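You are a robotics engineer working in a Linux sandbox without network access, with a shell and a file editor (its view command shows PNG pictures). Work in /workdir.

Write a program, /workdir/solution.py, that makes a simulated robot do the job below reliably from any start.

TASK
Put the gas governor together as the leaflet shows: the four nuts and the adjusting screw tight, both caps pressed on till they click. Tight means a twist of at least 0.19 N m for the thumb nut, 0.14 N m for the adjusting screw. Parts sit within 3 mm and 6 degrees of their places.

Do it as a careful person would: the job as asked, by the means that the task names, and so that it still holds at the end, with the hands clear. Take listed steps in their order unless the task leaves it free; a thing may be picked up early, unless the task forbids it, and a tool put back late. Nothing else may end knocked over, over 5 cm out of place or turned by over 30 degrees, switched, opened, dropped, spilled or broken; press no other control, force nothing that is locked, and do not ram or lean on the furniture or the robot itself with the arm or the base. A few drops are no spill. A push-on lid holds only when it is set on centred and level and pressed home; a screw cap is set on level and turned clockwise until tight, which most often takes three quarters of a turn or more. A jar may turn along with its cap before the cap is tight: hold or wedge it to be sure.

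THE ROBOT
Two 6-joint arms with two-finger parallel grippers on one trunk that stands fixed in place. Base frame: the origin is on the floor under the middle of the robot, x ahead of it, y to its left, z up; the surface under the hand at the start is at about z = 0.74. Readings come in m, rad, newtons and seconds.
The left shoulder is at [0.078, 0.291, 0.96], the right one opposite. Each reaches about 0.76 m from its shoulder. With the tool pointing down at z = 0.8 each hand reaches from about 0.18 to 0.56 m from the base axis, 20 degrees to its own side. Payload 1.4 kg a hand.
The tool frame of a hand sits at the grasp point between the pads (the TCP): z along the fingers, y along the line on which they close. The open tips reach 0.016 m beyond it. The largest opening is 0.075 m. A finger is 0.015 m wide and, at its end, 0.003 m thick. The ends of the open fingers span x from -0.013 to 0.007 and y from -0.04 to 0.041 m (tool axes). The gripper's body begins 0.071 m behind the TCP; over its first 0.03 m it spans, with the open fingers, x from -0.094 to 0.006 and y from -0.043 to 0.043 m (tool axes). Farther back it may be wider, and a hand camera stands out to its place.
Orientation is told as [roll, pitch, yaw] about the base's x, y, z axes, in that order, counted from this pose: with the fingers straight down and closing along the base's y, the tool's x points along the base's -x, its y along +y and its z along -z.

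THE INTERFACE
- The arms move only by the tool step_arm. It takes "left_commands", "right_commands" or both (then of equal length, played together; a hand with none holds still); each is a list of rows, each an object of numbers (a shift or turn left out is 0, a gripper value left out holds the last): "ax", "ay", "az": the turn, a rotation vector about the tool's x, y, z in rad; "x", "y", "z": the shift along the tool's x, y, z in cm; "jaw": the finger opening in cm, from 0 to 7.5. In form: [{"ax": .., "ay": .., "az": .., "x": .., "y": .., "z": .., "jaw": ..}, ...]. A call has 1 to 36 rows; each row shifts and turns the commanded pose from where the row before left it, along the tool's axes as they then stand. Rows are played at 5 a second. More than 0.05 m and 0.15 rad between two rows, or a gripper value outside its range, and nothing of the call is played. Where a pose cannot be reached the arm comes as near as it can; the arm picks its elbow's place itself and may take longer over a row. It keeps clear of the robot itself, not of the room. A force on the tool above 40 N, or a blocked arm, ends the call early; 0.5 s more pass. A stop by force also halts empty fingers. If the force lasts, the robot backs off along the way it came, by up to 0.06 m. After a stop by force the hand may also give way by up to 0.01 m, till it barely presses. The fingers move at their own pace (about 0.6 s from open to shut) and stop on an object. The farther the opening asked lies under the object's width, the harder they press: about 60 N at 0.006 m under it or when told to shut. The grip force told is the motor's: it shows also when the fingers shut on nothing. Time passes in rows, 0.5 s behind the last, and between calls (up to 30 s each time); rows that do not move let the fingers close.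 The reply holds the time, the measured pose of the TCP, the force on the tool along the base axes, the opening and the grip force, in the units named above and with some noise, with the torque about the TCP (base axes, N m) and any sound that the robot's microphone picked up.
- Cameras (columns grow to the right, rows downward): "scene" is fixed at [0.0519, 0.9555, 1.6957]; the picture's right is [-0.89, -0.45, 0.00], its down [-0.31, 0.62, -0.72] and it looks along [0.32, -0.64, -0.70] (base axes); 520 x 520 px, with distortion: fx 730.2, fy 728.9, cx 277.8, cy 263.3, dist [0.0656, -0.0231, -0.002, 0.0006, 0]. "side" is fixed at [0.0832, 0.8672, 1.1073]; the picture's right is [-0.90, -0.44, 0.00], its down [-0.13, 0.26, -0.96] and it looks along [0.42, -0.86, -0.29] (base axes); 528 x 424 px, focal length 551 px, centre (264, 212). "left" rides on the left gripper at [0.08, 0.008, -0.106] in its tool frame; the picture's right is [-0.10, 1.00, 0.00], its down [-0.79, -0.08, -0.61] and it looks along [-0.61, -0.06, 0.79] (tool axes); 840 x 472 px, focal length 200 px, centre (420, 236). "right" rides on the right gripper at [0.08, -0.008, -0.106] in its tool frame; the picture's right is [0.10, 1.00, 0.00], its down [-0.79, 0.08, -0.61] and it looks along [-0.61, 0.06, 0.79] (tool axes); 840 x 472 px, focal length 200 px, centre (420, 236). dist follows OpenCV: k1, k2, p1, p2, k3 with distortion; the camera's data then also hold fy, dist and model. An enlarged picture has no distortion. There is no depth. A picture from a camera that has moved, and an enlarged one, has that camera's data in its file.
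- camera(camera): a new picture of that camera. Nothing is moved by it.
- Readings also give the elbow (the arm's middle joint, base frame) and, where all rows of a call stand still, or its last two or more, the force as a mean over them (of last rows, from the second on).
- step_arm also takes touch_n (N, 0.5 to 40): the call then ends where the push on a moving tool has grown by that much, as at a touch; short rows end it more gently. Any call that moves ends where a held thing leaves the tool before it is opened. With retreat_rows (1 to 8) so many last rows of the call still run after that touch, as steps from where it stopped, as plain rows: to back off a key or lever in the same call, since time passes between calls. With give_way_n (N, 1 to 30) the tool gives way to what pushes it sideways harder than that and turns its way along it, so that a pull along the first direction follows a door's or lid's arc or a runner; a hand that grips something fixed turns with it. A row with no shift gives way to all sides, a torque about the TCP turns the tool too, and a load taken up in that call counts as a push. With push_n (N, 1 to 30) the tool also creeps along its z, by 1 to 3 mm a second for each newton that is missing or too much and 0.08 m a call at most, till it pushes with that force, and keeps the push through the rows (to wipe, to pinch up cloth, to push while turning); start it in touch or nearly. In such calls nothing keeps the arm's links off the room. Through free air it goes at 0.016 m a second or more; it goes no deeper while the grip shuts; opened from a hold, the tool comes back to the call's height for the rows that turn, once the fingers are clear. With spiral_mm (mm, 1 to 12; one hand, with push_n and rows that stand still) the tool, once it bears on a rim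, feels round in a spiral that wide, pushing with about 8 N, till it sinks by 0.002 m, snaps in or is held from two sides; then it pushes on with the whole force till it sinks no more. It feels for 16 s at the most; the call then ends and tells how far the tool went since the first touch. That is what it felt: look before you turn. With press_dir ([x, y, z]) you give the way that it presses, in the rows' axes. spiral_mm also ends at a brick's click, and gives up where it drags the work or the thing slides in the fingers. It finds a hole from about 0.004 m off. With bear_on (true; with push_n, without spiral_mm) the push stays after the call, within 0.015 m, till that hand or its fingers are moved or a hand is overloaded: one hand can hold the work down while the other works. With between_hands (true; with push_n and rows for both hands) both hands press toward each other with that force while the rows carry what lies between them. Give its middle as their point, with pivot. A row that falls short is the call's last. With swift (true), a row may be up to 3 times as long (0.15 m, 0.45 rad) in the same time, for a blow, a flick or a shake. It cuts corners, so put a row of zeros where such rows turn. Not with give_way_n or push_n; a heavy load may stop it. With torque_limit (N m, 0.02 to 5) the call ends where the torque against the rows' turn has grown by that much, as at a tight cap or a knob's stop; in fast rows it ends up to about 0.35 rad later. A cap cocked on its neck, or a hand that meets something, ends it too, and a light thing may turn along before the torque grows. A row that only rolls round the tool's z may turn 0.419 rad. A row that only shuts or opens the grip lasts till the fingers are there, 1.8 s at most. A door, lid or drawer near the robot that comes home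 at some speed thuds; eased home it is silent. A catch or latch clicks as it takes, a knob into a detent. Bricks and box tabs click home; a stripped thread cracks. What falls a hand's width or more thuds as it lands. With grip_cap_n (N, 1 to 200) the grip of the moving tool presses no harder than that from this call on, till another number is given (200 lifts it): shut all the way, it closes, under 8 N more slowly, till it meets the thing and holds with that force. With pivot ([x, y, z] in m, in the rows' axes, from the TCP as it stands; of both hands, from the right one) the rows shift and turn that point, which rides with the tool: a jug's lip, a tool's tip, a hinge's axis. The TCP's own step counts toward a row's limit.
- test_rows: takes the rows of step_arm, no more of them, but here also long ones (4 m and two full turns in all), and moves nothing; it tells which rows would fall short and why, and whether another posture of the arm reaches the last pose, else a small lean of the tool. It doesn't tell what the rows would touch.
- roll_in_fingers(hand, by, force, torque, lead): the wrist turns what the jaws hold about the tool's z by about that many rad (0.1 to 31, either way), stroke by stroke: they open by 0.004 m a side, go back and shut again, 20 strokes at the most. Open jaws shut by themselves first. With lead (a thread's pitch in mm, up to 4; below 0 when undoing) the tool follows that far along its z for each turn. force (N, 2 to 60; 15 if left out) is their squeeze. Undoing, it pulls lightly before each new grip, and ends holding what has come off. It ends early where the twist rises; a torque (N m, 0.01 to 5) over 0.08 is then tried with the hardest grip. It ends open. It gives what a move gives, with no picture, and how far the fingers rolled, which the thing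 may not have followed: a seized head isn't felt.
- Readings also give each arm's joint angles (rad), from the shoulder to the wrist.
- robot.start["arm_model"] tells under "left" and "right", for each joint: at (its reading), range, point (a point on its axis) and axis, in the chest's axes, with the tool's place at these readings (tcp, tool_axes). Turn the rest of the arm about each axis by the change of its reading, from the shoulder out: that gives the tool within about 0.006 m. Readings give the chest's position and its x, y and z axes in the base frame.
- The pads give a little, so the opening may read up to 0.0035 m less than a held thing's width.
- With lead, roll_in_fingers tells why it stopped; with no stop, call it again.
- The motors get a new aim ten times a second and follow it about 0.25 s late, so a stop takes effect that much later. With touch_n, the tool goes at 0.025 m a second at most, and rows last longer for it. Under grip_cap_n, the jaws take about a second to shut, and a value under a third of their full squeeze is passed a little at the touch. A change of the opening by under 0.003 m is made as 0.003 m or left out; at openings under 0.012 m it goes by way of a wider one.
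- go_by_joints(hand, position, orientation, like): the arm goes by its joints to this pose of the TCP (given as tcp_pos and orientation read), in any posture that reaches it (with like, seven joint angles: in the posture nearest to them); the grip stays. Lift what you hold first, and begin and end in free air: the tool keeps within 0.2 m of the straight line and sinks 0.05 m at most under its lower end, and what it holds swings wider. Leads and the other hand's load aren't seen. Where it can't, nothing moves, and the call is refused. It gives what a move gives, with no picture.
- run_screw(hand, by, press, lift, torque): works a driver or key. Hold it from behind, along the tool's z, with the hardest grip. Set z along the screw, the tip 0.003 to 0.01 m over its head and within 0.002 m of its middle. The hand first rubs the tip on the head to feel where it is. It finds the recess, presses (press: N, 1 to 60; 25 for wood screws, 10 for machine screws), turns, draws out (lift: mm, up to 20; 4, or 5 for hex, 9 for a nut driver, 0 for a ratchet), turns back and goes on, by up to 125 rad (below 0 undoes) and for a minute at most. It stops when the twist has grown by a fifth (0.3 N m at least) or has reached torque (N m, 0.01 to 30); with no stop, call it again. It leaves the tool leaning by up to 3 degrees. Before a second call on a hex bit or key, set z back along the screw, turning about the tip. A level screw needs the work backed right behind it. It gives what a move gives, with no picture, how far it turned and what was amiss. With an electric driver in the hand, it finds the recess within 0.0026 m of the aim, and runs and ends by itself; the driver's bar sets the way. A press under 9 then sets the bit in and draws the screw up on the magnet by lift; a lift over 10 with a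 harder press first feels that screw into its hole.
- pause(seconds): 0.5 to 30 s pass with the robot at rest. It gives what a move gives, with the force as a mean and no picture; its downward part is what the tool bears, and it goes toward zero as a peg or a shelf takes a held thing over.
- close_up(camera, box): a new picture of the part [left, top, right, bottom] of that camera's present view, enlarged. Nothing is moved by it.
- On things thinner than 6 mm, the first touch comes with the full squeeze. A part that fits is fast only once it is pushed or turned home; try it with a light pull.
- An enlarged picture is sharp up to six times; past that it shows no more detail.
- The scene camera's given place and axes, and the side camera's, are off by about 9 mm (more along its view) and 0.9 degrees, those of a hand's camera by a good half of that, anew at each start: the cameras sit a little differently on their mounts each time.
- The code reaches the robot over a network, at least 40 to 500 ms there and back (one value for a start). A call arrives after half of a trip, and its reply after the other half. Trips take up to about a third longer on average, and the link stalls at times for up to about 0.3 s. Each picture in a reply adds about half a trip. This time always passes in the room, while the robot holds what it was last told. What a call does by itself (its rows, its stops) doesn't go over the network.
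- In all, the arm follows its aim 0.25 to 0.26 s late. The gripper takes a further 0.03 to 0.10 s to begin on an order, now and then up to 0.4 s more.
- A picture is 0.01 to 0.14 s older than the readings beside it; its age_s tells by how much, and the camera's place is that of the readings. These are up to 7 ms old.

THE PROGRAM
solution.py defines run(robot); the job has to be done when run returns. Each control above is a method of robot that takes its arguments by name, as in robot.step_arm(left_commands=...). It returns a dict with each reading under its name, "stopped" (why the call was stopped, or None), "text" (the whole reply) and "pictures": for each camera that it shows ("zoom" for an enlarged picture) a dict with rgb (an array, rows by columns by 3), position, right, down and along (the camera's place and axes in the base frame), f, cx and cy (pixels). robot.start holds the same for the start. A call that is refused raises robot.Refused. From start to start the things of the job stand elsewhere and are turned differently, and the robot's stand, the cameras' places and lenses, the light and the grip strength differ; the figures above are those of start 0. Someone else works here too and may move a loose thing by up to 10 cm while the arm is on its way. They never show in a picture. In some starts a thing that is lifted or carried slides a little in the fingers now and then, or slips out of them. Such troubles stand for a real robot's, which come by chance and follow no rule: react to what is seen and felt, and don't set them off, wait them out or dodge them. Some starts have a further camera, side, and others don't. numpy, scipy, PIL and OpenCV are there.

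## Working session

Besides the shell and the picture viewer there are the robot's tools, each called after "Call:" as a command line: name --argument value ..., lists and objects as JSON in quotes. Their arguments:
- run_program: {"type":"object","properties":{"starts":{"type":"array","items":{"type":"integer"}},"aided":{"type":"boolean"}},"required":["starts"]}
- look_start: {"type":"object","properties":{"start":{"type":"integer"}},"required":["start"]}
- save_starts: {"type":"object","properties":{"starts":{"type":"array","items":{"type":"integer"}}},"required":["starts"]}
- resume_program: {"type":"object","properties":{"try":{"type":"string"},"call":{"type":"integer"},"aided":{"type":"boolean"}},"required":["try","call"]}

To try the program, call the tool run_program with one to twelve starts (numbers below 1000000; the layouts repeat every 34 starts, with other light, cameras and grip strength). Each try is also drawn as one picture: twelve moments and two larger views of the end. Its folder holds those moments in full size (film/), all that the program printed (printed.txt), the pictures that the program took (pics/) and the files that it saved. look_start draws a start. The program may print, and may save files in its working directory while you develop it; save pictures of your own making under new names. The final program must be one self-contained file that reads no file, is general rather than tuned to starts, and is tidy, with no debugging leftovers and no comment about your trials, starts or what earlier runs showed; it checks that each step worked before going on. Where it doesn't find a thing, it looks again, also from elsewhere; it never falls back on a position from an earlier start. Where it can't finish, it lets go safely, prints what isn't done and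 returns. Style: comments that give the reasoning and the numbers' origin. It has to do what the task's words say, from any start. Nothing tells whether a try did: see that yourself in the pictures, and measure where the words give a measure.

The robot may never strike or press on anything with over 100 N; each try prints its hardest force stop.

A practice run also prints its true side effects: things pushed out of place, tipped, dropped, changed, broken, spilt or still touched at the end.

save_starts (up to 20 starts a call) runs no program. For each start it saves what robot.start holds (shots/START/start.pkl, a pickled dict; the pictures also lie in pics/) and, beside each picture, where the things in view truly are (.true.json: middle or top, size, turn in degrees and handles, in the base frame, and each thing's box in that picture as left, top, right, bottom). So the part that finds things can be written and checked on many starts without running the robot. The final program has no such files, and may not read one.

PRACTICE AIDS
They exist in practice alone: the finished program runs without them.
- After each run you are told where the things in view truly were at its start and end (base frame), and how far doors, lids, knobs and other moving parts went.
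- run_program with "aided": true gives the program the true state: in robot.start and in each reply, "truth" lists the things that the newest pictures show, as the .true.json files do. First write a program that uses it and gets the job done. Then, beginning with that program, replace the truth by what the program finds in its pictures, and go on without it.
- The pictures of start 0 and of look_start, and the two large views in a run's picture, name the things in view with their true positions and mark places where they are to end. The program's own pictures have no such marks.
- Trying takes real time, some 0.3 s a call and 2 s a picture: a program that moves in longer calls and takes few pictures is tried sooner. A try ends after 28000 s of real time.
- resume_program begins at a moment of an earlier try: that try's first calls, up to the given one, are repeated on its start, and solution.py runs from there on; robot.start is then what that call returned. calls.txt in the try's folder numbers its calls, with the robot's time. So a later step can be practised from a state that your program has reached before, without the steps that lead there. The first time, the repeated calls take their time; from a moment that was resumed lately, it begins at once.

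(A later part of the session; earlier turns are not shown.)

Call:
run_program --starts '[170,171,172,173,174,175,176,177,178,179,180,181]' --aided true

```text
start 170: the program ran to its end; ended at 2410 s after 1940 calls; force stops 0; side effects: gv adjuster is still touched; gv adjuster was dropped, not set down; picture: runs/070_start170/film.png
truly, at the start (base frame, m): governor body middle [0.5, 0.113, 0.775], turned -97.0 degrees; filter ring middle [0.297, 0.059, 0.756], turned 43.0 degrees; valve spindle middle [0.408, 0.408, 0.762], turned 124.0 degrees; diaphragm middle [0.504, 0.297, 0.75], turned 113.0 degrees; spring middle [0.367, 0.097, 0.759], turned -91.0 degrees; spring button middle [0.373, 0.141, 0.747], turned -89.0 degrees; governor cover middle [0.47, -0.093, 0.775], turned -90.0 degrees; thumb nut middle [0.613, 0.149, 0.746], turned 26.0 degrees; thumb nut middle [0.446, -0.003, 0.746], turned 119.0 degrees; thumb nut middle [0.546, -0.19, 0.746], turned 40.0 degrees; thumb nut middle [0.622, 0.092, 0.746], turned 66.0 degrees; adjusting screw middle [0.351, -0.039, 0.752], turned 51.0 degrees; dust cap middle [0.37, -0.223, 0.753], turned -128.0 degrees; test point cap middle [0.483, 0.474, 0.749], turned 118.0 degrees
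truly, at the end (base frame, m): governor body middle [0.313, -0.041, 0.775], turned 0.0 degrees; filter ring middle [0.436, -0.112, 0.756], turned 13.0 degrees; valve spindle middle [0.408, 0.408, 0.762], turned 124.0 degrees; diaphragm middle [0.504, 0.297, 0.75], turned 113.0 degrees; spring middle [0.364, 0.098, 0.759], turned -86.0 degrees; spring button middle [0.373, 0.141, 0.747], turned -89.0 degrees; governor cover middle [0.313, -0.041, 0.821], turned -90.0 degrees; thumb nut middle [0.613, 0.149, 0.746], turned 26.0 degrees; thumb nut middle [0.295, 0.132, 0.746], turned -39.0 degrees; thumb nut middle [0.546, -0.19, 0.746], turned 40.0 degrees; thumb nut middle [0.622, 0.092, 0.746], turned 66.0 degrees; adjusting screw middle [-0.044, -0.105, 0.153], turned -58.0 degrees; dust cap middle [0.394, -0.229, 0.753], turned 171.0 degrees; test point cap middle [0.366, -0.155, 0.749], turned -55.0 degrees; swirl disc middle [0.445, 0.72, 0.791], turned -90.0 degrees; swirl disc rest middle [0.445, 0.72, 0.745], turned -90.0 degrees

start 171: the program ran to its end; ended at 2370 s after 1921 calls; force stops 0; side effects: none; picture: runs/070_start171/film.png
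truly, at the start (base frame, m): governor body middle [0.393, 0.178, 0.775], turned 1.0 degrees; filter ring middle [0.526, 0.104, 0.756], turned 89.0 degrees; valve spindle middle [0.354, 0.289, 0.762], turned 125.0 degrees; diaphragm middle [0.517, 0.475, 0.75], turned 162.0 degrees; spring middle [0.399, 0.414, 0.759], turned -131.0 degrees; spring button middle [0.325, 0.46, 0.747], turned 71.0 degrees; governor cover middle [0.559, -0.095, 0.775], turned -9.0 degrees; thumb nut middle [0.523, 0.174, 0.746], turned -158.0 degrees; thumb nut middle [0.431, 0.035, 0.746], turned -108.0 degrees; thumb nut middle [0.635, 0.248, 0.746], turned -136.0 degrees; thumb nut middle [0.495, 0.024, 0.746], turned 76.0 degrees; adjusting screw middle [0.332, -0.098, 0.752], turned 24.0 degrees; dust cap middle [0.657, 0.117, 0.753], turned -80.0 degrees; test point cap middle [0.488, 0.344, 0.749], turned 53.0 degrees
truly, at the end (base frame, m): governor body middle [0.393, 0.178, 0.775], turned 1.0 degrees; filter ring middle [0.526, 0.104, 0.756], turned 89.0 degrees; valve spindle middle [0.354, 0.289, 0.762], turned 125.0 degrees; diaphragm middle [0.517, 0.475, 0.75], turned 162.0 degrees; spring middle [0.449, 0.394, 0.752], turned -102.0 degrees; spring button middle [0.325, 0.46, 0.747], turned 71.0 degrees; governor cover middle [0.393, 0.177, 0.821], turned 1.0 degrees; thumb nut middle [0.523, 0.174, 0.746], turned -158.0 degrees; thumb nut middle [0.401, -0.03, 0.746], turned 164.0 degrees; thumb nut middle [0.635, 0.248, 0.746], turned -136.0 degrees; thumb nut middle [0.495, 0.024, 0.746], turned 76.0 degrees; adjusting screw middle [0.438, 0.425, 0.752], turned 46.0 degrees; dust cap middle [0.411, 0.534, 0.753], turned -40.0 degrees; test point cap middle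 [0.391, 0.118, 0.749], turned -14.0 degrees

start 172: the program ran to its end; ended at 2521 s after 1412 calls; force stops 0; side effects: none; picture: runs/070_start172/film.png
truly, at the start (base frame, m): governor body middle [0.487, 0.187, 0.775], turned -75.0 degrees; filter ring middle [0.258, 0.111, 0.756], turned -16.0 degrees; valve spindle middle [0.381, 0.211, 0.762], turned -169.0 degrees; diaphragm middle [0.518, 0.366, 0.75], turned 58.0 degrees; spring middle [0.418, 0.311, 0.759], turned 38.0 degrees; spring button middle [0.472, 0.488, 0.747], turned -24.0 degrees; governor cover middle [0.494, 0.004, 0.775], turned 39.0 degrees; thumb nut middle [0.305, -0.092, 0.746], turned -124.0 degrees; thumb nut middle [0.292, 0.398, 0.746], turned -112.0 degrees; thumb nut middle [0.293, 0.249, 0.746], turned -174.0 degrees; thumb nut middle [0.371, -0.036, 0.746], turned -164.0 degrees; adjusting screw middle [0.397, -0.221, 0.752], turned 154.0 degrees; dust cap middle [0.408, -0.148, 0.753], turned -19.0 degrees; test point cap middle [0.401, 0.504, 0.749], turned 107.0 degrees; governor leaflet middle [0.713, 0.175, 0.873], turned -87.0 degrees
truly, at the end (base frame, m): governor body middle [0.326, 0.041, 0.775], turned 46.0 degrees; filter ring middle [0.258, 0.111, 0.756], turned -16.0 degrees; valve spindle middle [0.381, 0.211, 0.762], turned -169.0 degrees; diaphragm middle [0.518, 0.366, 0.75], turned 58.0 degrees; spring middle [0.418, 0.311, 0.759], turned 38.0 degrees; spring button middle [0.472, 0.488, 0.747], turned -24.0 degrees; governor cover middle [0.326, 0.041, 0.821], turned 45.0 degrees; thumb nut middle [0.305, -0.092, 0.746], turned -124.0 degrees; thumb nut middle [0.412, -0.067, 0.746], turned -12.0 degrees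; thumb nut middle [0.47, 0.251, 0.746], turned 53.0 degrees; thumb nut middle [0.351, 0.28, 0.746], turned -45.0 degrees; adjusting screw middle [0.448, 0.131, 0.752], turned -161.0 degrees; dust cap middle [0.334, -0.049, 0.763], turned -30.0 degrees; test point cap middle [0.248, -0.063, 0.749], turned 125.0 degrees

start 173: the program ran to its end; ended at 2453 s after 1488 calls; force stops 0; side effects: none; picture: runs/070_start173/film.png
truly, at the start (base frame, m): governor body middle [0.286, 0.168, 0.775], turned -34.0 degrees; filter ring middle [0.269, 0.288, 0.756], turned -76.0 degrees; valve spindle middle [0.391, 0.477, 0.762], turned -64.0 degrees; diaphragm middle [0.535, 0.479, 0.75], turned -93.0 degrees; spring middle [0.409, 0.367, 0.759], turned 169.0 degrees; spring button middle [0.241, 0.422, 0.747], turned 63.0 degrees; governor cover middle [0.477, 0.014, 0.775], turned -76.0 degrees; thumb nut middle [0.348, -0.048, 0.746], turned -141.0 degrees; thumb nut middle [0.252, 0.028, 0.746], turned -143.0 degrees; thumb nut middle [0.385, 0.019, 0.746], turned 170.0 degrees; thumb nut middle [0.516, 0.191, 0.746], turned 91.0 degrees; adjusting screw middle [0.288, -0.164, 0.752], turned -101.0 degrees; dust cap middle [0.461, -0.099, 0.753], turned -160.0 degrees; test point cap middle [0.465, 0.348, 0.749], turned 155.0 degrees; governor leaflet middle [0.697, 0.181, 0.873], turned -88.0 degrees
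truly, at the end (base frame, m): governor body middle [0.331, 0.179, 0.775], turned -13.0 degrees; filter ring middle [0.269, 0.288, 0.756], turned -76.0 degrees; valve spindle middle [0.391, 0.477, 0.762], turned -64.0 degrees; diaphragm middle [0.535, 0.479, 0.75], turned -93.0 degrees; spring middle [0.409, 0.367, 0.759], turned 169.0 degrees; spring button middle [0.241, 0.422, 0.747], turned 63.0 degrees; governor cover middle [0.331, 0.179, 0.821], turned -103.0 degrees; thumb nut middle [0.348, -0.048, 0.746], turned -141.0 degrees; thumb nut middle [0.49, 0.444, 0.748], turned -161.0 degrees; thumb nut middle [0.293, 0.071, 0.746], turned -128.0 degrees; thumb nut middle [0.516, 0.191, 0.746], turned 91.0 degrees; adjusting screw middle [0.288, -0.164, 0.752], turned -101.0 degrees; dust cap middle [0.461, -0.099, 0.753], turned -160.0 degrees; test point cap middle [0.481, 0.353, 0.749], turned 119.0 degrees

start 174: the program ran to its end; ended at 2642 s after 2240 calls; force stops 0; side effects: none; picture: runs/070_start174/film.png
truly, at the start (base frame, m): governor body middle [0.441, 0.26, 0.775], turned -91.0 degrees; filter ring middle [0.55, 0.287, 0.756], turned -154.0 degrees; valve spindle middle [0.55, 0.473, 0.762], turned -130.0 degrees; diaphragm middle [0.292, 0.179, 0.75], turned 156.0 degrees; spring middle [0.358, 0.445, 0.759], turned -105.0 degrees; spring button middle [0.25, 0.312, 0.747], turned -68.0 degrees; governor cover middle [0.594, 0.102, 0.775], turned -84.0 degrees; thumb nut middle [0.621, 0.208, 0.746], turned -51.0 degrees; thumb nut middle [0.43, -0.071, 0.746], turned 168.0 degrees; thumb nut middle [0.559, -0.151, 0.746], turned 110.0 degrees; thumb nut middle [0.476, 0.02, 0.746], turned 31.0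 degrees; adjusting screw middle [0.616, -0.055, 0.752], turned 38.0 degrees; dust cap middle [0.431, 0.126, 0.753], turned 125.0 degrees; test point cap middle [0.38, 0.38, 0.749], turned -104.0 degrees
truly, at the end (base frame, m): governor body middle [0.441, 0.26, 0.775], turned -91.0 degrees; filter ring middle [0.456, 0.414, 0.756], turned -121.0 degrees; valve spindle middle [0.55, 0.473, 0.762], turned -130.0 degrees; diaphragm middle [0.292, 0.179, 0.75], turned 156.0 degrees; spring middle [0.361, 0.444, 0.759], turned -106.0 degrees; spring button middle [0.25, 0.312, 0.747], turned -68.0 degrees; governor cover middle [0.442, 0.26, 0.821], turned -91.0 degrees; thumb nut middle [0.621, 0.208, 0.746], turned -51.0 degrees; thumb nut middle [0.522, 0.453, 0.746], turned -33.0 degrees; thumb nut middle [0.559, -0.151, 0.746], turned 110.0 degrees; thumb nut middle [0.351, 0.355, 0.746], turned 128.0 degrees; adjusting screw middle [0.32, -0.033, 0.752], turned 159.0 degrees; dust cap middle [0.365, 0.042, 0.753], turned -174.0 degrees; test point cap middle [0.394, 0.503, 0.749], turned 99.0 degrees

start 175: the program ran to its end; ended at 2443 s after 2074 calls; force stops 0; side effects: gv filter on the floor; picture: runs/070_start175/film.png
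truly, at the start (base frame, m): governor body middle [0.55, -0.053, 0.775], turned 17.0 degrees; filter ring middle [0.411, 0.129, 0.756], turned 14.0 degrees; valve spindle middle [0.331, 0.251, 0.762], turned 90.0 degrees; diaphragm middle [0.597, 0.346, 0.75], turned 25.0 degrees; spring middle [0.427, -0.032, 0.759], turned -90.0 degrees; spring button middle [0.474, 0.175, 0.747], turned 38.0 degrees; governor cover middle [0.406, -0.317, 0.775], turned -86.0 degrees; thumb nut middle [0.375, 0.016, 0.746], turned -91.0 degrees; thumb nut middle [0.524, -0.164, 0.746], turned 37.0 degrees; thumb nut middle [0.632, -0.237, 0.746], turned 114.0 degrees; thumb nut middle [0.304, -0.02, 0.746], turned 117.0 degrees; adjusting screw middle [0.53, 0.104, 0.752], turned -108.0 degrees; dust cap middle [0.517, -0.232, 0.753], turned 75.0 degrees; test point cap middle [0.359, 0.14, 0.749], turned 130.0 degrees
truly, at the end (base frame, m): governor body middle [0.36, 0.003, 0.775], turned 0.0 degrees; filter ring middle [0.065, -0.4, 0.018], turned 44.0 degrees; valve spindle middle [0.322, -0.171, 0.762], turned 96.0 degrees; diaphragm middle [0.597, 0.346, 0.75], turned 25.0 degrees; spring middle [0.357, -0.073, 0.752], turned -90.0 degrees; spring button middle [0.44, -0.2, 0.748], turned 162.0 degrees; governor cover middle [0.406, -0.317, 0.775], turned -86.0 degrees; thumb nut middle [0.291, -0.077, 0.746], turned -131.0 degrees; thumb nut middle [0.524, -0.164, 0.746], turned 37.0 degrees; thumb nut middle [0.632, -0.237, 0.746], turned 114.0 degrees; thumb nut middle [0.292, 0.11, 0.746], turned 175.0 degrees; adjusting screw middle [0.53, 0.104, 0.752], turned -108.0 degrees; dust cap middle [0.517, -0.232, 0.753], turned 75.0 degrees; test point cap middle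 [0.359, 0.14, 0.749], turned 130.0 degrees; swirl disc middle [0.495, 0.62, 0.791], turned -90.0 degrees; swirl disc rest middle [0.495, 0.62, 0.745], turned -90.0 degrees

start 176: the program ran to its end; ended at 2440 s after 1690 calls; force stops 0; side effects: none; picture: runs/070_start176/film.png
truly, at the start (base frame, m): governor body middle [0.506, 0.139, 0.775], turned 8.0 degrees; filter ring middle [0.563, 0.264, 0.756], turned 160.0 degrees; valve spindle middle [0.536, 0.339, 0.762], turned 54.0 degrees; diaphragm middle [0.352, 0.22, 0.75], turned -12.0 degrees; spring middle [0.438, 0.38, 0.759], turned 162.0 degrees; spring button middle [0.471, 0.308, 0.747], turned 57.0 degrees; governor cover middle [0.498, -0.145, 0.775], turned 80.0 degrees; thumb nut middle [0.625, 0.065, 0.746], turned 18.0 degrees; thumb nut middle [0.569, -0.263, 0.746], turned 119.0 degrees; thumb nut middle [0.404, -0.038, 0.746], turned -108.0 degrees; thumb nut middle [0.538, 0.023, 0.746], turned -43.0 degrees; adjusting screw middle [0.656, -0.066, 0.752], turned -123.0 degrees; dust cap middle [0.484, -0.317, 0.753], turned 2.0 degrees; test point cap middle [0.642, 0.021, 0.749], turned -160.0 degrees
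truly, at the end (base frame, m): governor body middle [0.348, -0.015, 0.775], turned -1.0 degrees; filter ring middle [0.468, 0.191, 0.756], turned 63.0 degrees; valve spindle middle [0.469, 0.281, 0.762], turned -136.0 degrees; diaphragm middle [0.352, 0.22, 0.75], turned -12.0 degrees; spring middle [0.378, -0.123, 0.759], turned -150.0 degrees; spring button middle [0.427, 0.089, 0.748], turned -92.0 degrees; governor cover middle [0.498, -0.145, 0.775], turned 80.0 degrees; thumb nut middle [0.625, 0.065, 0.746], turned 18.0 degrees; thumb nut middle [0.569, -0.263, 0.746], turned 119.0 degrees; thumb nut middle [0.289, 0.086, 0.746], turned -85.0 degrees; thumb nut middle [0.538, 0.023, 0.746], turned -43.0 degrees; adjusting screw middle [0.656, -0.066, 0.752], turned -123.0 degrees; dust cap middle [0.484, -0.317, 0.753], turned 2.0 degrees; test point cap middle [0.642, 0.021, 0.749], turned -160.0 degrees; swirl disc middle [0.495, 0.72, 0.791], turned -90.0 degrees; swirl disc rest middle [0.495, 0.72, 0.745], turned -90.0 degrees

start 177: the program ran to its end; ended at 2376 s after 1739 calls; force stops 0; side effects: none; picture: runs/070_start177/film.png
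truly, at the start (base frame, m): governor body middle [0.4, 0.222, 0.775], turned 82.0 degrees; filter ring middle [0.421, -0.173, 0.756], turned -100.0 degrees; valve spindle middle [0.46, 0.065, 0.762], turned 25.0 degrees; diaphragm middle [0.563, 0.265, 0.75], turned -167.0 degrees; spring middle [0.282, 0.241, 0.759], turned -97.0 degrees; spring button middle [0.4, 0.076, 0.747], turned -71.0 degrees; governor cover middle [0.317, -0.317, 0.775], turned -168.0 degrees; thumb nut middle [0.455, -0.079, 0.746], turned 56.0 degrees; thumb nut middle [0.532, -0.154, 0.746], turned -5.0 degrees; thumb nut middle [0.529, 0.022, 0.746], turned 93.0 degrees; thumb nut middle [0.558, -0.328, 0.746], turned 78.0 degrees; adjusting screw middle [0.36, -0.049, 0.752], turned -90.0 degrees; dust cap middle [0.288, -0.169, 0.753], turned -107.0 degrees; test point cap middle [0.307, 0.344, 0.749], turned -157.0 degrees
truly, at the end (base frame, m): governor body middle [0.401, 0.222, 0.775], turned 82.0 degrees; filter ring middle [0.421, -0.173, 0.756], turned -100.0 degrees; valve spindle middle [0.46, 0.065, 0.762], turned 25.0 degrees; diaphragm middle [0.563, 0.265, 0.75], turned -167.0 degrees; spring middle [0.282, 0.241, 0.759], turned -97.0 degrees; spring button middle [0.4, 0.076, 0.747], turned -71.0 degrees; governor cover middle [0.402, 0.222, 0.821], turned -98.0 degrees; thumb nut middle [0.455, -0.079, 0.746], turned 56.0 degrees; thumb nut middle [0.532, -0.154, 0.746], turned -5.0 degrees; thumb nut middle [0.517, 0.229, 0.748], turned -67.0 degrees; thumb nut middle [0.355, -0.001, 0.746], turned -127.0 degrees; adjusting screw middle [0.364, 0.355, 0.752], turned 51.0 degrees; dust cap middle [0.281, -0.062, 0.753], turned -90.0 degrees; test point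 cap middle [0.441, 0.356, 0.749], turned -56.0 degrees; swirl disc middle [0.445, 0.67, 0.791], turned -90.0 degrees; swirl disc rest middle [0.445, 0.67, 0.745], turned -90.0 degrees

start 178: the program ran to its end; ended at 2532 s after 1786 calls; force stops 0; side effects: gv spring on the floor; picture: runs/070_start178/film.png
truly, at the start (base frame, m): governor body middle [0.4, 0.416, 0.775], turned -32.0 degrees; filter ring middle [0.313, 0.202, 0.756], turned -93.0 degrees; valve spindle middle [0.268, 0.447, 0.762], turned 121.0 degrees; diaphragm middle [0.602, 0.477, 0.75], turned 75.0 degrees; spring middle [0.305, 0.276, 0.759], turned 86.0 degrees; spring button middle [0.33, 0.545, 0.747], turned 18.0 degrees; governor cover middle [0.502, -0.109, 0.775], turned 177.0 degrees; thumb nut middle [0.565, 0.072, 0.746], turned -32.0 degrees; thumb nut middle [0.552, 0.231, 0.746], turned -131.0 degrees; thumb nut middle [0.479, 0.077, 0.746], turned 119.0 degrees; thumb nut middle [0.395, 0.195, 0.746], turned 68.0 degrees; adjusting screw middle [0.342, 0.019, 0.752], turned -177.0 degrees; dust cap middle [0.387, -0.11, 0.753], turned -9.0 degrees; test point cap middle [0.542, 0.329, 0.749], turned 24.0 degrees
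truly, at the end (base frame, m): governor body middle [0.398, 0.412, 0.775], turned 18.0 degrees; filter ring middle [0.41, 0.533, 0.756], turned -180.0 degrees; valve spindle middle [0.452, 0.467, 0.761], turned -174.0 degrees; diaphragm middle [0.602, 0.477, 0.75], turned 75.0 degrees; spring middle [0.021, 0.339, 0.012], turned 33.0 degrees; spring button middle [0.47, 0.235, 0.748], turned 70.0 degrees; governor cover middle [0.502, -0.109, 0.775], turned 177.0 degrees; thumb nut middle [0.565, 0.072, 0.746], turned -32.0 degrees; thumb nut middle [0.552, 0.231, 0.746], turned -131.0 degrees; thumb nut middle [0.478, 0.071, 0.746], turned 119.0 degrees; thumb nut middle [0.395, 0.195, 0.746], turned 68.0 degrees; adjusting screw middle [0.342, 0.019, 0.752], turned -177.0 degrees; dust cap middle [0.387, -0.11, 0.753], turned -9.0 degrees; test point cap middle [0.542, 0.329, 0.749], turned 24.0 degrees

start 179: the program ran to its end; ended at 2325 s after 1721 calls; force stops 0; side effects: none; picture: runs/070_start179/film.png
truly, at the start (base frame, m): governor body middle [0.471, 0.348, 0.775], turned 3.0 degrees; filter ring middle [0.612, 0.287, 0.756], turned 141.0 degrees; valve spindle middle [0.386, 0.446, 0.762], turned 79.0 degrees; diaphragm middle [0.34, 0.046, 0.75], turned -68.0 degrees; spring middle [0.616, 0.205, 0.759], turned -43.0 degrees; spring button middle [0.583, 0.07, 0.747], turned 103.0 degrees; governor cover middle [0.482, 0.078, 0.775], turned 180.0 degrees; thumb nut middle [0.568, -0.129, 0.746], turned -102.0 degrees; thumb nut middle [0.528, 0.213, 0.746], turned -131.0 degrees; thumb nut middle [0.372, -0.169, 0.746], turned -120.0 degrees; thumb nut middle [0.485, -0.027, 0.746], turned 70.0 degrees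; adjusting screw middle [0.272, -0.132, 0.752], turned -165.0 degrees; dust cap middle [0.441, -0.192, 0.753], turned -95.0 degrees; test point cap middle [0.338, 0.2, 0.749], turned -167.0 degrees
truly, at the end (base frame, m): governor body middle [0.313, 0.051, 0.775], turned -90.0 degrees; filter ring middle [0.364, -0.073, 0.758], turned 29.0 degrees; valve spindle middle [0.248, 0.097, 0.749], turned 152.0 degrees; diaphragm middle [0.41, -0.081, 0.75], turned -56.0 degrees; spring middle [0.456, 0.208, 0.759], turned -57.0 degrees; spring button middle [0.411, 0.266, 0.748], turned 144.0 degrees; governor cover middle [0.482, 0.078, 0.775], turned 180.0 degrees; thumb nut middle [0.568, -0.129, 0.746], turned -102.0 degrees; thumb nut middle [0.528, 0.213, 0.746], turned -131.0 degrees; thumb nut middle [0.372, -0.169, 0.746], turned -120.0 degrees; thumb nut middle [0.485, -0.027, 0.746], turned 70.0 degrees; adjusting screw middle [0.272, -0.132, 0.752], turned -165.0 degrees; dust cap middle [0.441, -0.192, 0.753], turned -95.0 degrees; test point cap middle [0.338, 0.2, 0.749], turned -167.0 degrees; swirl disc middle [0.445, 0.77, 0.791], turned -90.0 degrees; swirl disc rest middle [0.445, 0.77, 0.745], turned -90.0 degrees

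start 180: the program ran to its end; ended at 2334 s after 1858 calls; force stops 0; side effects: none; picture: runs/070_start180/film.png
truly, at the start (base frame, m): governor body middle [0.503, 0.026, 0.775], turned -94.0 degrees; filter ring middle [0.384, 0.135, 0.756], turned 174.0 degrees; valve spindle middle [0.533, 0.137, 0.762], turned -20.0 degrees; diaphragm middle [0.454, 0.332, 0.75], turned 36.0 degrees; spring middle [0.612, 0.24, 0.759], turned 48.0 degrees; spring button middle [0.282, 0.13, 0.747], turned 30.0 degrees; governor cover middle [0.535, -0.286, 0.775], turned -64.0 degrees; thumb nut middle [0.334, 0.031, 0.746], turned -120.0 degrees; thumb nut middle [0.563, -0.177, 0.746], turned 54.0 degrees; thumb nut middle [0.53, -0.104, 0.746], turned -147.0 degrees; thumb nut middle [0.391, -0.181, 0.746], turned 116.0 degrees; adjusting screw middle [0.309, -0.217, 0.752], turned -130.0 degrees; dust cap middle [0.41, -0.095, 0.753], turned 24.0 degrees; test point cap middle [0.56, 0.279, 0.749], turned -29.0 degrees; swirl disc middle [0.445, 0.67, 0.791], turned -90.0 degrees; swirl disc rest middle [0.445, 0.67, 0.745], turned -90.0 degrees
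truly, at the end (base frame, m): governor body middle [0.346, 0.019, 0.775], turned 0.0 degrees; filter ring middle [0.384, 0.135, 0.756], turned 174.0 degrees; valve spindle middle [0.533, 0.137, 0.762], turned -20.0 degrees; diaphragm middle [0.454, 0.332, 0.75], turned 36.0 degrees; spring middle [0.612, 0.24, 0.759], turned 48.0 degrees; spring button middle [0.282, 0.13, 0.747], turned 30.0 degrees; governor cover middle [0.347, 0.019, 0.821], turned 0.0 degrees; thumb nut middle [0.453, 0.176, 0.746], turned 37.0 degrees; thumb nut middle [0.563, -0.177, 0.746], turned 54.0 degrees; thumb nut middle [0.53, -0.104, 0.746], turned -147.0 degrees; thumb nut middle [0.391, -0.181, 0.746], turned 116.0 degrees; adjusting screw middle [0.35, 0.206, 0.752], turned 7.0 degrees; dust cap middle [0.422, -0.097, 0.753], turned 24.0 degrees; test point cap middle [0.258, -0.062, 0.749], turned -102.0 degrees; swirl disc middle [0.445, 0.67, 0.791], turned -90.0 degrees; swirl disc rest middle [0.445, 0.67, 0.745], turned -90.0 degrees

start 181: the program ran to its end; ended at 2517 s after 1669 calls; force stops 0; side effects: gv nut4 on the floor; picture: runs/070_start181/film.png
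truly, at the start (base frame, m): governor body middle [0.538, -0.13, 0.775], turned 159.0 degrees; filter ring middle [0.341, 0.322, 0.756], turned -119.0 degrees; valve spindle middle [0.309, 0.128, 0.762], turned 11.0 degrees; diaphragm middle [0.534, 0.193, 0.75], turned 155.0 degrees; spring middle [0.393, 0.161, 0.759], turned -136.0 degrees; spring button middle [0.42, 0.069, 0.747], turned 36.0 degrees; governor cover middle [0.361, -0.198, 0.775], turned -144.0 degrees; thumb nut middle [0.347, 0.004, 0.746], turned 104.0 degrees; thumb nut middle [0.571, -0.437, 0.746], turned -6.0 degrees; thumb nut middle [0.46, -0.384, 0.746], turned 62.0 degrees; thumb nut middle [0.44, -0.315, 0.746], turned -176.0 degrees; adjusting screw middle [0.633, -0.289, 0.752], turned -157.0 degrees; dust cap middle [0.57, 0.031, 0.753], turned 174.0 degrees; test point cap middle [0.434, -0.013, 0.749], turned 123.0 degrees; swirl disc middle [0.495, 0.62, 0.791], turned -90.0 degrees; swirl disc rest middle [0.495, 0.62, 0.745], turned -90.0 degrees
truly, at the end (base frame, m): governor body middle [0.343, -0.013, 0.775], turned 91.0 degrees; filter ring middle [0.341, 0.322, 0.756], turned -119.0 degrees; valve spindle middle [0.309, 0.129, 0.762], turned 10.0 degrees; diaphragm middle [0.534, 0.193, 0.75], turned 155.0 degrees; spring middle [0.393, 0.161, 0.759], turned -136.0 degrees; spring button middle [0.42, 0.069, 0.747], turned 36.0 degrees; governor cover middle [0.343, -0.013, 0.821], turned -89.0 degrees; thumb nut middle [0.482, -0.259, 0.746], turned 63.0 degrees; thumb nut middle [0.571, -0.437, 0.746], turned -6.0 degrees; thumb nut middle [0.46, -0.384, 0.746], turned 62.0 degrees; thumb nut middle [0.23, 0.324, 0.006], turned 133.0 degrees; adjusting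 screw middle [0.633, -0.289, 0.752], turned -157.0 degrees; dust cap middle [0.57, 0.031, 0.753], turned 174.0 degrees; test point cap middle [0.316, 0.064, 0.75], turned 83.0 degrees; swirl disc middle [0.495, 0.62, 0.791], turned -90.0 degrees; swirl disc rest middle [0.495, 0.62, 0.745], turned -90.0 degrees
```

```bash
cd /workdir; for d in runs/070_start*; do grep -h "RESULT\|PREP\|FAILED" $d/log.txt | sed "s/^RESULT//; s/^/${d: -3}/; s/ aim \[[^]]*\]//; s/ true//; s/[(),']//g" | cut -c1-150; done
```

```text
170 ok thumb nut body [267 42 746] 180 gap 19 454.6 278
170PREP FAILED thumb nut the thumb nut is not in the fingers
170 ok test point cap body [449 58 748] 90 gap 88 772.8 164
170 ok dust cap body [326 137 762] 90 gap 104 988.4 228
170 ok adjusting screw part [423 -50 752] 180 gap 9 1267.4 161
170 ok adjusting screw part [539 -5 752] 0 gap 127 1473.8 112
170 ok dust cap body [394 -232 753] 180 gap 125 1633.8 159
170 FAIL adjusting screw body [-44 -105 153] 98 gap 271 1842.3 not found: adjusting screw
170 ok test point cap body [438 -47 748] 90 gap 32 2242.9 148
171 ok test point cap body [546 375 748] 90 gap 177 381.0 120
171 ok thumb nut part [431 36 746] 0 gap 78 543.4 147
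171PREP FAILED thumb nut the thumb nut is not in the fingers
171 ok dust cap body [384 61 753] 0 gap 44 826.2 75
171 FAIL adjusting screw part [438 425 752] 180 gap 182 982.5 the adjusting screw could not be brought within reach
171 ok dust cap part [587 379 753] 0 gap 192 1216.9 113
171 ok dust cap part [279 483 753] 0 gap 244 1369.8 86
171 FAIL test point cap body [391 118 749] 0 gap 1 1541.9 the test point cap could not be brought within reach
171 ok dust cap body [538 57 753] 180 gap 99 1733.7 109
171 ok dust cap part [492 509 755] 0 gap 266 1882.4 471
172 ok adjusting screw body [372 -37 752] 0 gap 25 646.7 115
172 FAIL dust cap part [332 -49 763] 137 gap 6 830.5 not found: dust cap
172 ok thumb nut body [397 155 752] 90 gap 43 1304.2 323
172 ok thumb nut body [464 -55 746] 0 gap 102 1690.6 106
172 ok test point cap body [462 70 748] 90 gap 64 1863.1 169
172 ok thumb nut part [489 140 746] 0 gap 99 2101.5 114
172 ok test point cap body [426 -117 748] 90 gap 124 2278.0 216
173 ok thumb nut body [458 170 746] 0 gap 47 571.6 123
173 ok thumb nut body [291 -22 746] 180 gap 124 760.9 307
173 ok thumb nut body [495 369 752] 90 gap 193 1129.9 342
173 FAIL thumb nut part [490 444 748] 180 gap 237 1537.9 not found: thumb nut
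173 ok thumb nut body [444 221 746] 180 gap 41 2002.3 234
173 ok thumb nut body [299 79 746] 0 gap 42 2299.3 127
174 ok test point cap body [458 158 748] 90 gap 15 336.4 191
174 ok adjusting screw part [330 -34 754] 99 gap 221 627.0 120
174 ok thumb nut body [618 331 746] 180 gap 116 937.4 160
174 FAIL thumb nut body [429 133 746] 0 gap 32 1139.7 the thumb nut could not be brought within reach
174 ok test point cap body [525 305 749] 180 gap 24 1353.4 195
174 ok thumb nut body [429 133 746] 0 gap 31 1629.9 106
174 ok thumb nut body [522 453 746] 180 gap 120 1778.8 77
174 ok thumb nut body [538 186 746] 0 gap 41 1897.2 77
174 ok thumb nut body [385 399 752] 90 gap 63 2020.4 184
174 ok dust cap body [587 328 753] 180 gap 76 2281.6 339
175 ok spring body [294 64 752] 90 gap 9 406.0 229
175 ok valve spindle body None 673.7 67
175 ok valve spindle body None 774.7 69
175 FAIL spring body [357 -64 752] 90 gap 8 886.5 not found: spring
175 ok valve spindle body [452 28 762] 0 gap 5 1261.9 72
175 FAIL filter ring body [65 -400 18] 90 gap 413 1378.1 not found: filter ring
175 ok valve spindle body [387 -89 762] 0 gap 25 1724.7 68
175 ok spring button part [506 130 747] 0 gap 115 1839.1 73
175 ok valve spindle body [378 -88 762] 0 gap 24 1985.8 67
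175 ok spring button part [279 -154 747] 180 gap 98 2098.7 134
175 ok valve spindle body [334 -171 749] 104 gap 107 2296.1 132
176 ok spring button body [465 10 747] 0 gap 28 443.3 92
176 ok spring body [273 45 759] 0 gap 21 587.1 102
176 ok spring part [524 -280 752] 90 gap 236 742.8 177
176 ok filter ring body None 978.5 488
176 ok valve spindle body None 1524.0 105
176 ok valve spindle body None 1683.7 107
176 ok spring body [425 -49 759] 180 gap -3 1849.3 321
176 ok valve spindle body [469 73 749] 105 gap 68 2228.3 191
177 ok test point cap body [334 247 748] 90 gap 10 471.9 289
177 ok adjusting screw body [376 313 752] 0 gap 6 817.7 128
177 ok thumb nut body [487 380 746] 0 gap 91 1053.1 93
177 ok thumb nut body [464 138 746] 0 gap 27 1200.6 96
177 ok test point cap body [325 252 749] 0 gap 18 1345.6 136
177 ok test point cap body [361 286 749] 0 gap 1 1530.5 226
177 ok thumb nut body [362 305 746] 180 gap 13 1894.2 182
177 ok thumb nut body [517 229 748] 12 gap 53 2126.4 228
178 ok valve spindle part [531 70 749] 105 gap 303 432.2 148
178 ok valve spindle body [400 324 762] 0 gap 21 664.4 88
178 ok valve spindle part [309 137 762] 0 gap 210 800.2 87
178 ok filter ring body [388 486 756] 0 gap 3 938.8 88
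178 ok valve spindle part [321 507 749] 105 gap 49 1117.3 166
178 ok valve spindle body [441 346 762] 0 gap 13 1327.5 90
178 ok spring body [294 354 752] 90 gap 27 1466.9 130
178 ok spring button part [535 272 747] 0 gap 121 1658.3 85
178 FAIL spring body [21 339 12] 90 gap 290 1792.7 not found: spring
178 FAIL valve spindle body [452 467 761] 60 gap -3 2164.9 not found: valve spindle
179 ok valve spindle body [390 21 749] 105 gap 15 498.8 159
179PREP FAILED spring the spring is not in the fingers
179 FAIL filter ring body [364 -73 758] 180 gap 40 810.5 not found: filter ring
179 ok spring button body [229 237 747] 180 gap 115 1389.5 163
179 ok spring button body [412 108 747] 180 gap 39 1602.6 191
179 ok valve spindle body [245 -11 762] 0 gap 10 1847.4 86
179 FAIL valve spindle body [248 97 749] 105 gap 1 1983.5 the valve spindle could not be brought within reach
179 ok spring button body [355 121 747] 180 gap 6 2105.8 201
180 ok thumb nut body [427 41 752] 90 gap -12 426.8 276
180 ok thumb nut body [535 44 746] 180 gap 94 744.4 158
180 ok thumb nut part [477 237 746] 0 gap 177 946.0 83
180 ok adjusting screw body [243 90 752] 180 gap 47 1082.0 158
180 ok test point cap body [265 81 748] 90 gap 32 1332.1 243
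180 ok thumb nut body [240 -77 752] 90 gap 64 1662.2 202
180 ok test point cap body [209 76 749] 0 gap 68 2033.5 240
181 FAIL test point cap part [316 64 750] 172 gap 2 454.7 the test point cap could not be brought within reach
181 FAIL thumb nut body [230 324 6] 180 gap 260 706.1 the thumb nut is not where it was
```

```bash
cd /workdir; show(){ awk -v a="$2" 'index($0,"DROP")==1 && $NF==a {p=1} p{print} p&&/^RESULT/{exit}' runs/070_start$1/log.txt | grep -v "^t[0-9]\|sink\|could not be brought.*[0-9]$" | cut -c1-${4:-150} | head -${3:-14}; echo; }; show 171 982.5; show 174 1139.7; show 175 886.5; show 181 706.1 60; show 176 978.5 40
```

```text
DROP adjusting screw part aim [356 426] true ([438, 425, 752], 180, 'gap 182') 982.5
  face [555.74  93.63] 168 -1.5 95
  over 180 [ 447.32 -441.75 1074.03] [ 250.00 -430.00 1074.98] [-35.91 -52.31 -32.91]
#98 examine adjusting screw 0.50/82 [529.66  99.17 765.05 179.92   0.30   0.50]
#99 examine test point cap 0.77/85 [479.52 361.29 740.95   0.53   0.18   0.77]
#100 examine adjusting screw 0.52/156 [437.45 424.67 765.68 179.85   0.36   0.52]
surveyed 1048.4 [('body', [392.0, 177.0]), ('filter ring', [528.0, 102.0]), ('valve spindle', [353.0, 289.0]), ('diaphragm', [517.0, 475.0]), ('spring
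  face [553.14  87.24] 168 1.5 95
#101 examine filter ring 0.81/169 [527.57 103.39 740.36   0.05   0.52   0.81]
#102 examine spring 0.56/57 [532.74  82.23 751.37  89.61   0.52   0.56]
surveyed 1112.3 [('body', [392.0, 177.0]), ('filter ring', [528.0, 102.0]), ('valve spindle', [353.0, 289.0]), ('diaphragm', [517.0, 475.0]), ('spring
STEP adjusting screw 1112.3
STEP adjusting screw 1112.3
STEP adjusting screw 1112.3

DROP thumb nut body aim [377 200] true ([429, 133, 746], 0, 'gap 32') 1139.7
  over 140 [ 478.60 -454.91 1033.72] [ 250.00 -430.00 1034.69] [-120.01 -122.17  -55.29]
#134 examine test point cap 0.80/85 [443.95 113.21 739.82   0.30   0.64   0.80]
#135 examine thumb nut 0.39/57 [363.79 448.61 738.81   0.08   0.39   0.64]
  face [573.51 480.64] 168 0.8 95
#136 examine valve spindle 0.74/177 [550.52 473.76 740.58   0.60   0.49   0.74]
#137 examine thumb nut 0.27/152 [735.00 110.01 738.87   0.07   0.23   0.27]
surveyed 1212.9 [('body', [441.0, 260.0]), ('filter ring', [551.0, 287.0]), ('valve spindle', [550.0, 473.0]), ('diaphragm', [291.0, 178.0]), ('spring
#138 observe body 0.58/584 [ 1.12  0.05 -0.62  0.06]
#139 sight thumb nut 0.08/151 [39.30 38.96 53.68 60.00  1.22]
#140 observe body 0.66/582 [-0.54 -0.27  0.23 -0.13]
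#141 sight thumb nut 0.08/152 [38.74 39.15 52.65 60.00  0.88]
#142 observe body 0.58/586 [ 0.26 -2.23  0.04  0.31]
#143 sight thumb nut 0.07/155 [38.85 38.84 56.38 60.00  0.99]

DROP spring body aim [383 -61] true ([357, -64, 752], 90, 'gap 8') 886.5
#100 examine thumb nut 0.71/156 [ 634.27 -239.04  739.91    0.18    0.71    0.74]
#101 examine spring 0.11/131 [407.11  64.52 739.97   0.20   0.11   0.26]
#102 examine spring button 0.40/134 [449.07 725.32 745.83   0.49   0.33   0.40]
surveyed 953.7 [('diaphragm', [599.0, 347.0]), ('spring button', [474.0, 173.0]), ('cover', [405.0, -320.0]), ('thumb nut', [635.0, -239.0]), ('thumb 
#103 observe body 0.88/517 [ 1.05 -4.00  0.46 -0.49]
#104 sight spring 0.07/136 [ 0.06 -0.27 66.23 60.00  1.28]
#105 observe body 0.89/499 [-0.14  0.13  0.04 -0.05]
#106 sight spring 0.08/136 [-0.17  0.26 65.57 60.00  0.68]
#107 observe body 0.84/516 [-0.50 -2.02  0.36 -0.08]
#108 sight spring 0.07/136 [-0.34  0.47 59.92 60.00  1.00]
#109 examine thumb nut 0.71/157 [ 634.26 -238.99  739.87    0.13    0.71    0.73]
  face [ 547.79 -223.41] 168 0.8 95
#110 examine dust cap 0.17/163 [ 522.80 -225.11  726.93    0.08    0.09    0.17]

DROP thumb nut body aim [303  71] true ([230, 324, 6], 180, 'gap 260') 706.1
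#68 examine adjusting screw 0.75/176 [ 637.57 -295.31  740.38    0.59    0.76    0.76]
#69 examine spring button 0.08/100 [382.08 -74.05 739.34   0.02   0.06   0.08]
#70 examine dust cap 0.20/89 [321.81  49.32 738.75   0.16   0.17   0.20]
#71 examine spring button 0.16/134 [475.31 601.57 740.69   0.15   0.13   0.16]
#72 examine thumb nut 0.43/138 [457.19 727.21 753.62  89.75   0.38   0.43]
surveyed 802.0 [('filter ring', [348.0, 328.0]), ('valve spindle', [316.0, 133.0]), ('diaphragm', [543.0, 196.0]), ('spring', [400.0, 165.0]), ('sprin
#73 observe body 0.63/575 [-1.84 -0.38 -0.91 -0.17]
#74 sight thumb nut 0.08/155 [38.98 39.11 63.67 60.00  1.66]
#75 observe body 0.61/583 [-1.58  1.80 -0.07  0.32]
#76 sight thumb nut 0.09/153 [38.70 39.19 54.02 60.00  0.30]
#77 observe body 0.64/571 [ 0.37 -1.12  0.44 -0.35]
#78 sight thumb nut 0.09/155 [38.96 38.93 56.88 60.00  0.95]
#79 examine filter ring 0.11/170 [ 783.91 -279.52  740.31    0.25    0.08    0.11]
#80 examine thumb nut 0.23/124 [356.43 331.01 749.30  90.03   0.14   0.23]
#81 examine spring 0.68/135 [400.79 164.72 740.63   0.36   0.47   0.68]
#82 examine thumb nut 0.14/188 [323.72  62.96 752.68 179.99   0.14   0.14]
#83 examine dust cap 0.15/165 [582.79  28.58 735.53   0.26   0.10   0.15]
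  face [408.92  -7.95] 168 0 30
#84 examine thumb nut 0.00/0 [408.92  -7.95 740.00   0.00   0.00   0.20]
#85 examine spring button 0.11/132 [267.69 -13.00 738.67   0.04   0.10   0.11]
#86 examine filter ring 0.12/94 [338.37 -68.86 740.31   0.07   0.12   0.15]
#87 examine spring button 0.75/44 [ 644.36 -295.08  740.40    0.08    0.75    0.76]
#88 examine dust cap 0.24/162 [743.77 400.96 737.49   0.39   0.18   0.24]
#89 examine thumb nut 0.16/152 [749.39 238.05 739.52   0.10   0.15   0.16]
#90 examine filter ring 0.18/170 [ 703.54 -148.72  742.02    0.14    0.18    0.18]
#91 examine thumb nut 0.45/138 [456.27 729.49 753.18  89.56   0.39   0.45]
surveyed 987.6 [('filter ring', [348.0, 328.0]), ('valve spindle', [316.0, 133.0]), ('diaphragm', [543.0, 196.0]), ('spring', [400.0, 165.0]), ('sprin
STEP thumb nut 987.6
shift thumb nut [456.27 729.49] [399.49 545.30] 90 90 left 30
#92 observe thumb nut 0.21/137 [ 6.85 -0.27  0.58 -3.78]
#93 observe thumb nut 0.14/94 [31.16 62.24 -1.60 -6.19]
TROUBLE the thumb nut is not where it was 997.1
#94 examine adjusting screw 0.75/176 [ 637.12 -294.77  740.72    0.64    0.76    0.77]
#95 examine adjusting screw 0.08/137 [379.53 -76.51 739.42   0.05   0.08   0.08]
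#96 examine valve spindle 0.13/177 [ 744.98 -287.94  739.53    0.51    0.13    0.13]
#97 examine thumb nut 0.45/138 [454.58 728.34 753.77  89.67   0.39   0.45]
surveyed 1085.2 [('filter ring', [348.0, 328.0]), ('valve spindle', [316.0, 133.0]), ('diaphragm', [543.0, 196.0]), ('spring', [400.0, 165.0]), ('spri
#98 observe body 0.63/579 [ 0.00  1.52 -0.10  0.14]
#99 sight thumb nut 0.09/156 [38.91 39.09 64.87 60.00  1.91]
#100 observe body 0.61/582 [-1.72  2.09  0.03  0.26]
#101 sight thumb nut 0.07/155 [38.87 39.24 67.85 60.00  0.99]
#102 observe body 0.64/570 [ 0.03 -0.85 -0.17 -0.31]
#103 sight thumb nut 0.08/155 [39.00 38.95 66.87 60.00  1.46]
#104 examine dust cap 0.08/160 [ 796.74 -272.54  740.35    0.04    0.08    0.08]
#105 examine thumb nut 0.26/126 [355.94 328.47 750.72  90.17   0.14   0.26]
#106 examine spring 0.67/136 [400.72 165.06 741.13   0.40   0.46   0.67]
#107 examine thumb nut 0.14/146 [320.11  62.72 740.42   0.04   0.13   0.14]
  face [611.00  34.61] 168 -0.8 95
#108 examine dust cap 0.11/164 [609.20  59.35 739.24   0.16   0.09   0.11]
  face [408.83  -8.96] 168 0 30
#109 examine thumb nut 0.37/14 [396.38   2.51 740.01   0.01   0.31   0.37]
#110 examine spring button 0.11/132 [267.00 -24.68 740.11   0.05   0.10   0.11]
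#111 examine adjusting screw 0.75/176 [ 637.67 -294.92  741.10    0.63    0.77    0.78]
#112 examine dust cap 0.24/161 [743.93 399.62 740.69   0.59   0.22   0.24]
#113 examine thumb nut 0.24/157 [ 698.30 -131.66  742.02    0.05    0.23    0.24]
#114 examine thumb nut 0.45/138 [457.47 729.99 753.22  89.37   0.38   0.45]
#115 examine adjusting screw 0.21/178 [574.92 701.76 739.81   0.09   0.20   0.21]
#116 examine adjusting screw 0.20/182 [600.95 682.41 738.95   0.09   0.18   0.20]
#117 examine thumb nut 0.37/157 [569.97 672.70 740.91   0.26   0.33   0.37]

DROP filter ring body aim [284 -93] true None 978.5
#89 examine spring button 0.43/68 [ 404.39 -321.63  736.67    0.14    0.34    0.43]
#90 examine thumb nut 0.14/50 [313.67  23.10 740.13   0.02   0.17   0.17]
surveyed 1053.7 [('valve spindle', [536.0, 339.0]), ('diaphragm', [352.0, 219.0]), ('cover', [503.0, -147.0]), ('thumb nut', [627.0, 62.0]), ('thumb n
#91 observe body 0.78/504 [3.30 3.02 0.76 0.54]
#92 sight filter ring 0.17/167 [-1.05 -1.18 37.84 12.00  2.95]
#93 observe body 0.77/486 [-1.49  2.00 -0.12  0.26]
#94 sight filter ring 0.18/162 [-0.25  0.11 33.97 12.00  1.22]
#95 observe body 0.75/496 [ 0.80 -2.15 -0.13 -0.30]
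#96 sight filter ring 0.18/167 [-1.79  0.34 38.27 12.00  3.28]
#97 examine valve spindle 0.72/178 [535.70 340.97 739.61   0.62   0.40   0.72]
#98 examine thumb nut 0.34/74 [ 404.04 -322.98  740.29    0.08    0.28    0.34]
#99 examine thumb nut 0.69/157 [ 575.36 -265.76  740.93    0.36    0.56    0.69]
#100 examine filter ring 0.21/70 [ 497.34 -311.38  757.54   90.03    0.06    0.21]
#101 examine spring 0.68/135 [ 394.95 -322.44  741.21    0.65    0.43    0.68]
#102 examine spring 0.21/137 [728.68 496.78 741.22   0.45   0.18   0.21]
#103 examine valve spindle 0.27/98 [680.97 -58.41 740.96   0.24   0.27   0.51]
#104 examine spring button 0.15/133 [460.70 702.15 739.20   0.03   0.11   0.15]
surveyed 1201.7 [('valve spindle', [536.0, 339.0]), ('diaphragm', [352.0, 219.0]), ('cover', [503.0, -147.0]), ('thumb nut', [627.0, 62.0]), ('thumb n
#105 observe body 0.77/512 [-0.22  1.64  0.69  0.17]
#106 sight filter ring 0.17/167 [-1.07 -1.14 38.29 12.00  2.39]
#107 observe body 0.75/486 [-0.89  0.87 -0.12 -0.01]
#108 sight filter ring 0.19/167 [ 0.17 -0.41 36.00 12.00  0.03]
#109 observe body 0.76/500 [ 0.87 -2.10 -0.46 -0.18]
#110 sight filter ring 0.16/167 [-1.17  0.12 36.74 12.00  2.87]
#111 examine spring button 0.42/65 [ 403.80 -322.40  737.61    0.13    0.26    0.42]
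#112 examine valve spindle 0.22/93 [682.62 -58.46 739.47   0.13   0.22   0.67]
#113 examine valve spindle 0.42/177 [536.01 340.02 738.12   0.67   0.38   0.42]
#114 examine test point cap 0.07/36 [331.72  28.39 739.95   0.03   0.07   0.27]
  face [686.96 -55.49] 168 -1.5 95
#115 examine adjusting screw 0.75/176 [665.01 -68.43 741.53   0.91   0.74   0.75]
#116 examine filter ring 0.57/87 [282.31 -87.96 761.29  89.43   0.24   0.57]
surveyed 1344.3 [('valve spindle', [536.0, 339.0]), ('diaphragm', [352.0, 219.0]), ('cover', [503.0, -147.0]), ('thumb nut', [627.0, 62.0]), ('thumb n
STEP filter ring 1344.3
shift filter ring [282.31 -87.96] [464.92 173.18] 90 90 left 0
#117 observe filter ring 0.41/130 [-2.43 -2.39  4.63 -0.58]
#118 observe filter ring 0.45/130 [-2.93 -2.64  5.36 -1.06]
#119 observe filter ring 0.50/122 [ 0.79  0.67  2.70 -0.10]
#120 inspect filter ring 0.32/83 [ 2.35 -5.24 -9.87  0.03  5.18 -0.86]
#121 inspect filter ring 0.32/83 [ 2.05 -4.64 -8.51 -0.04 10.38 -2.65]
```

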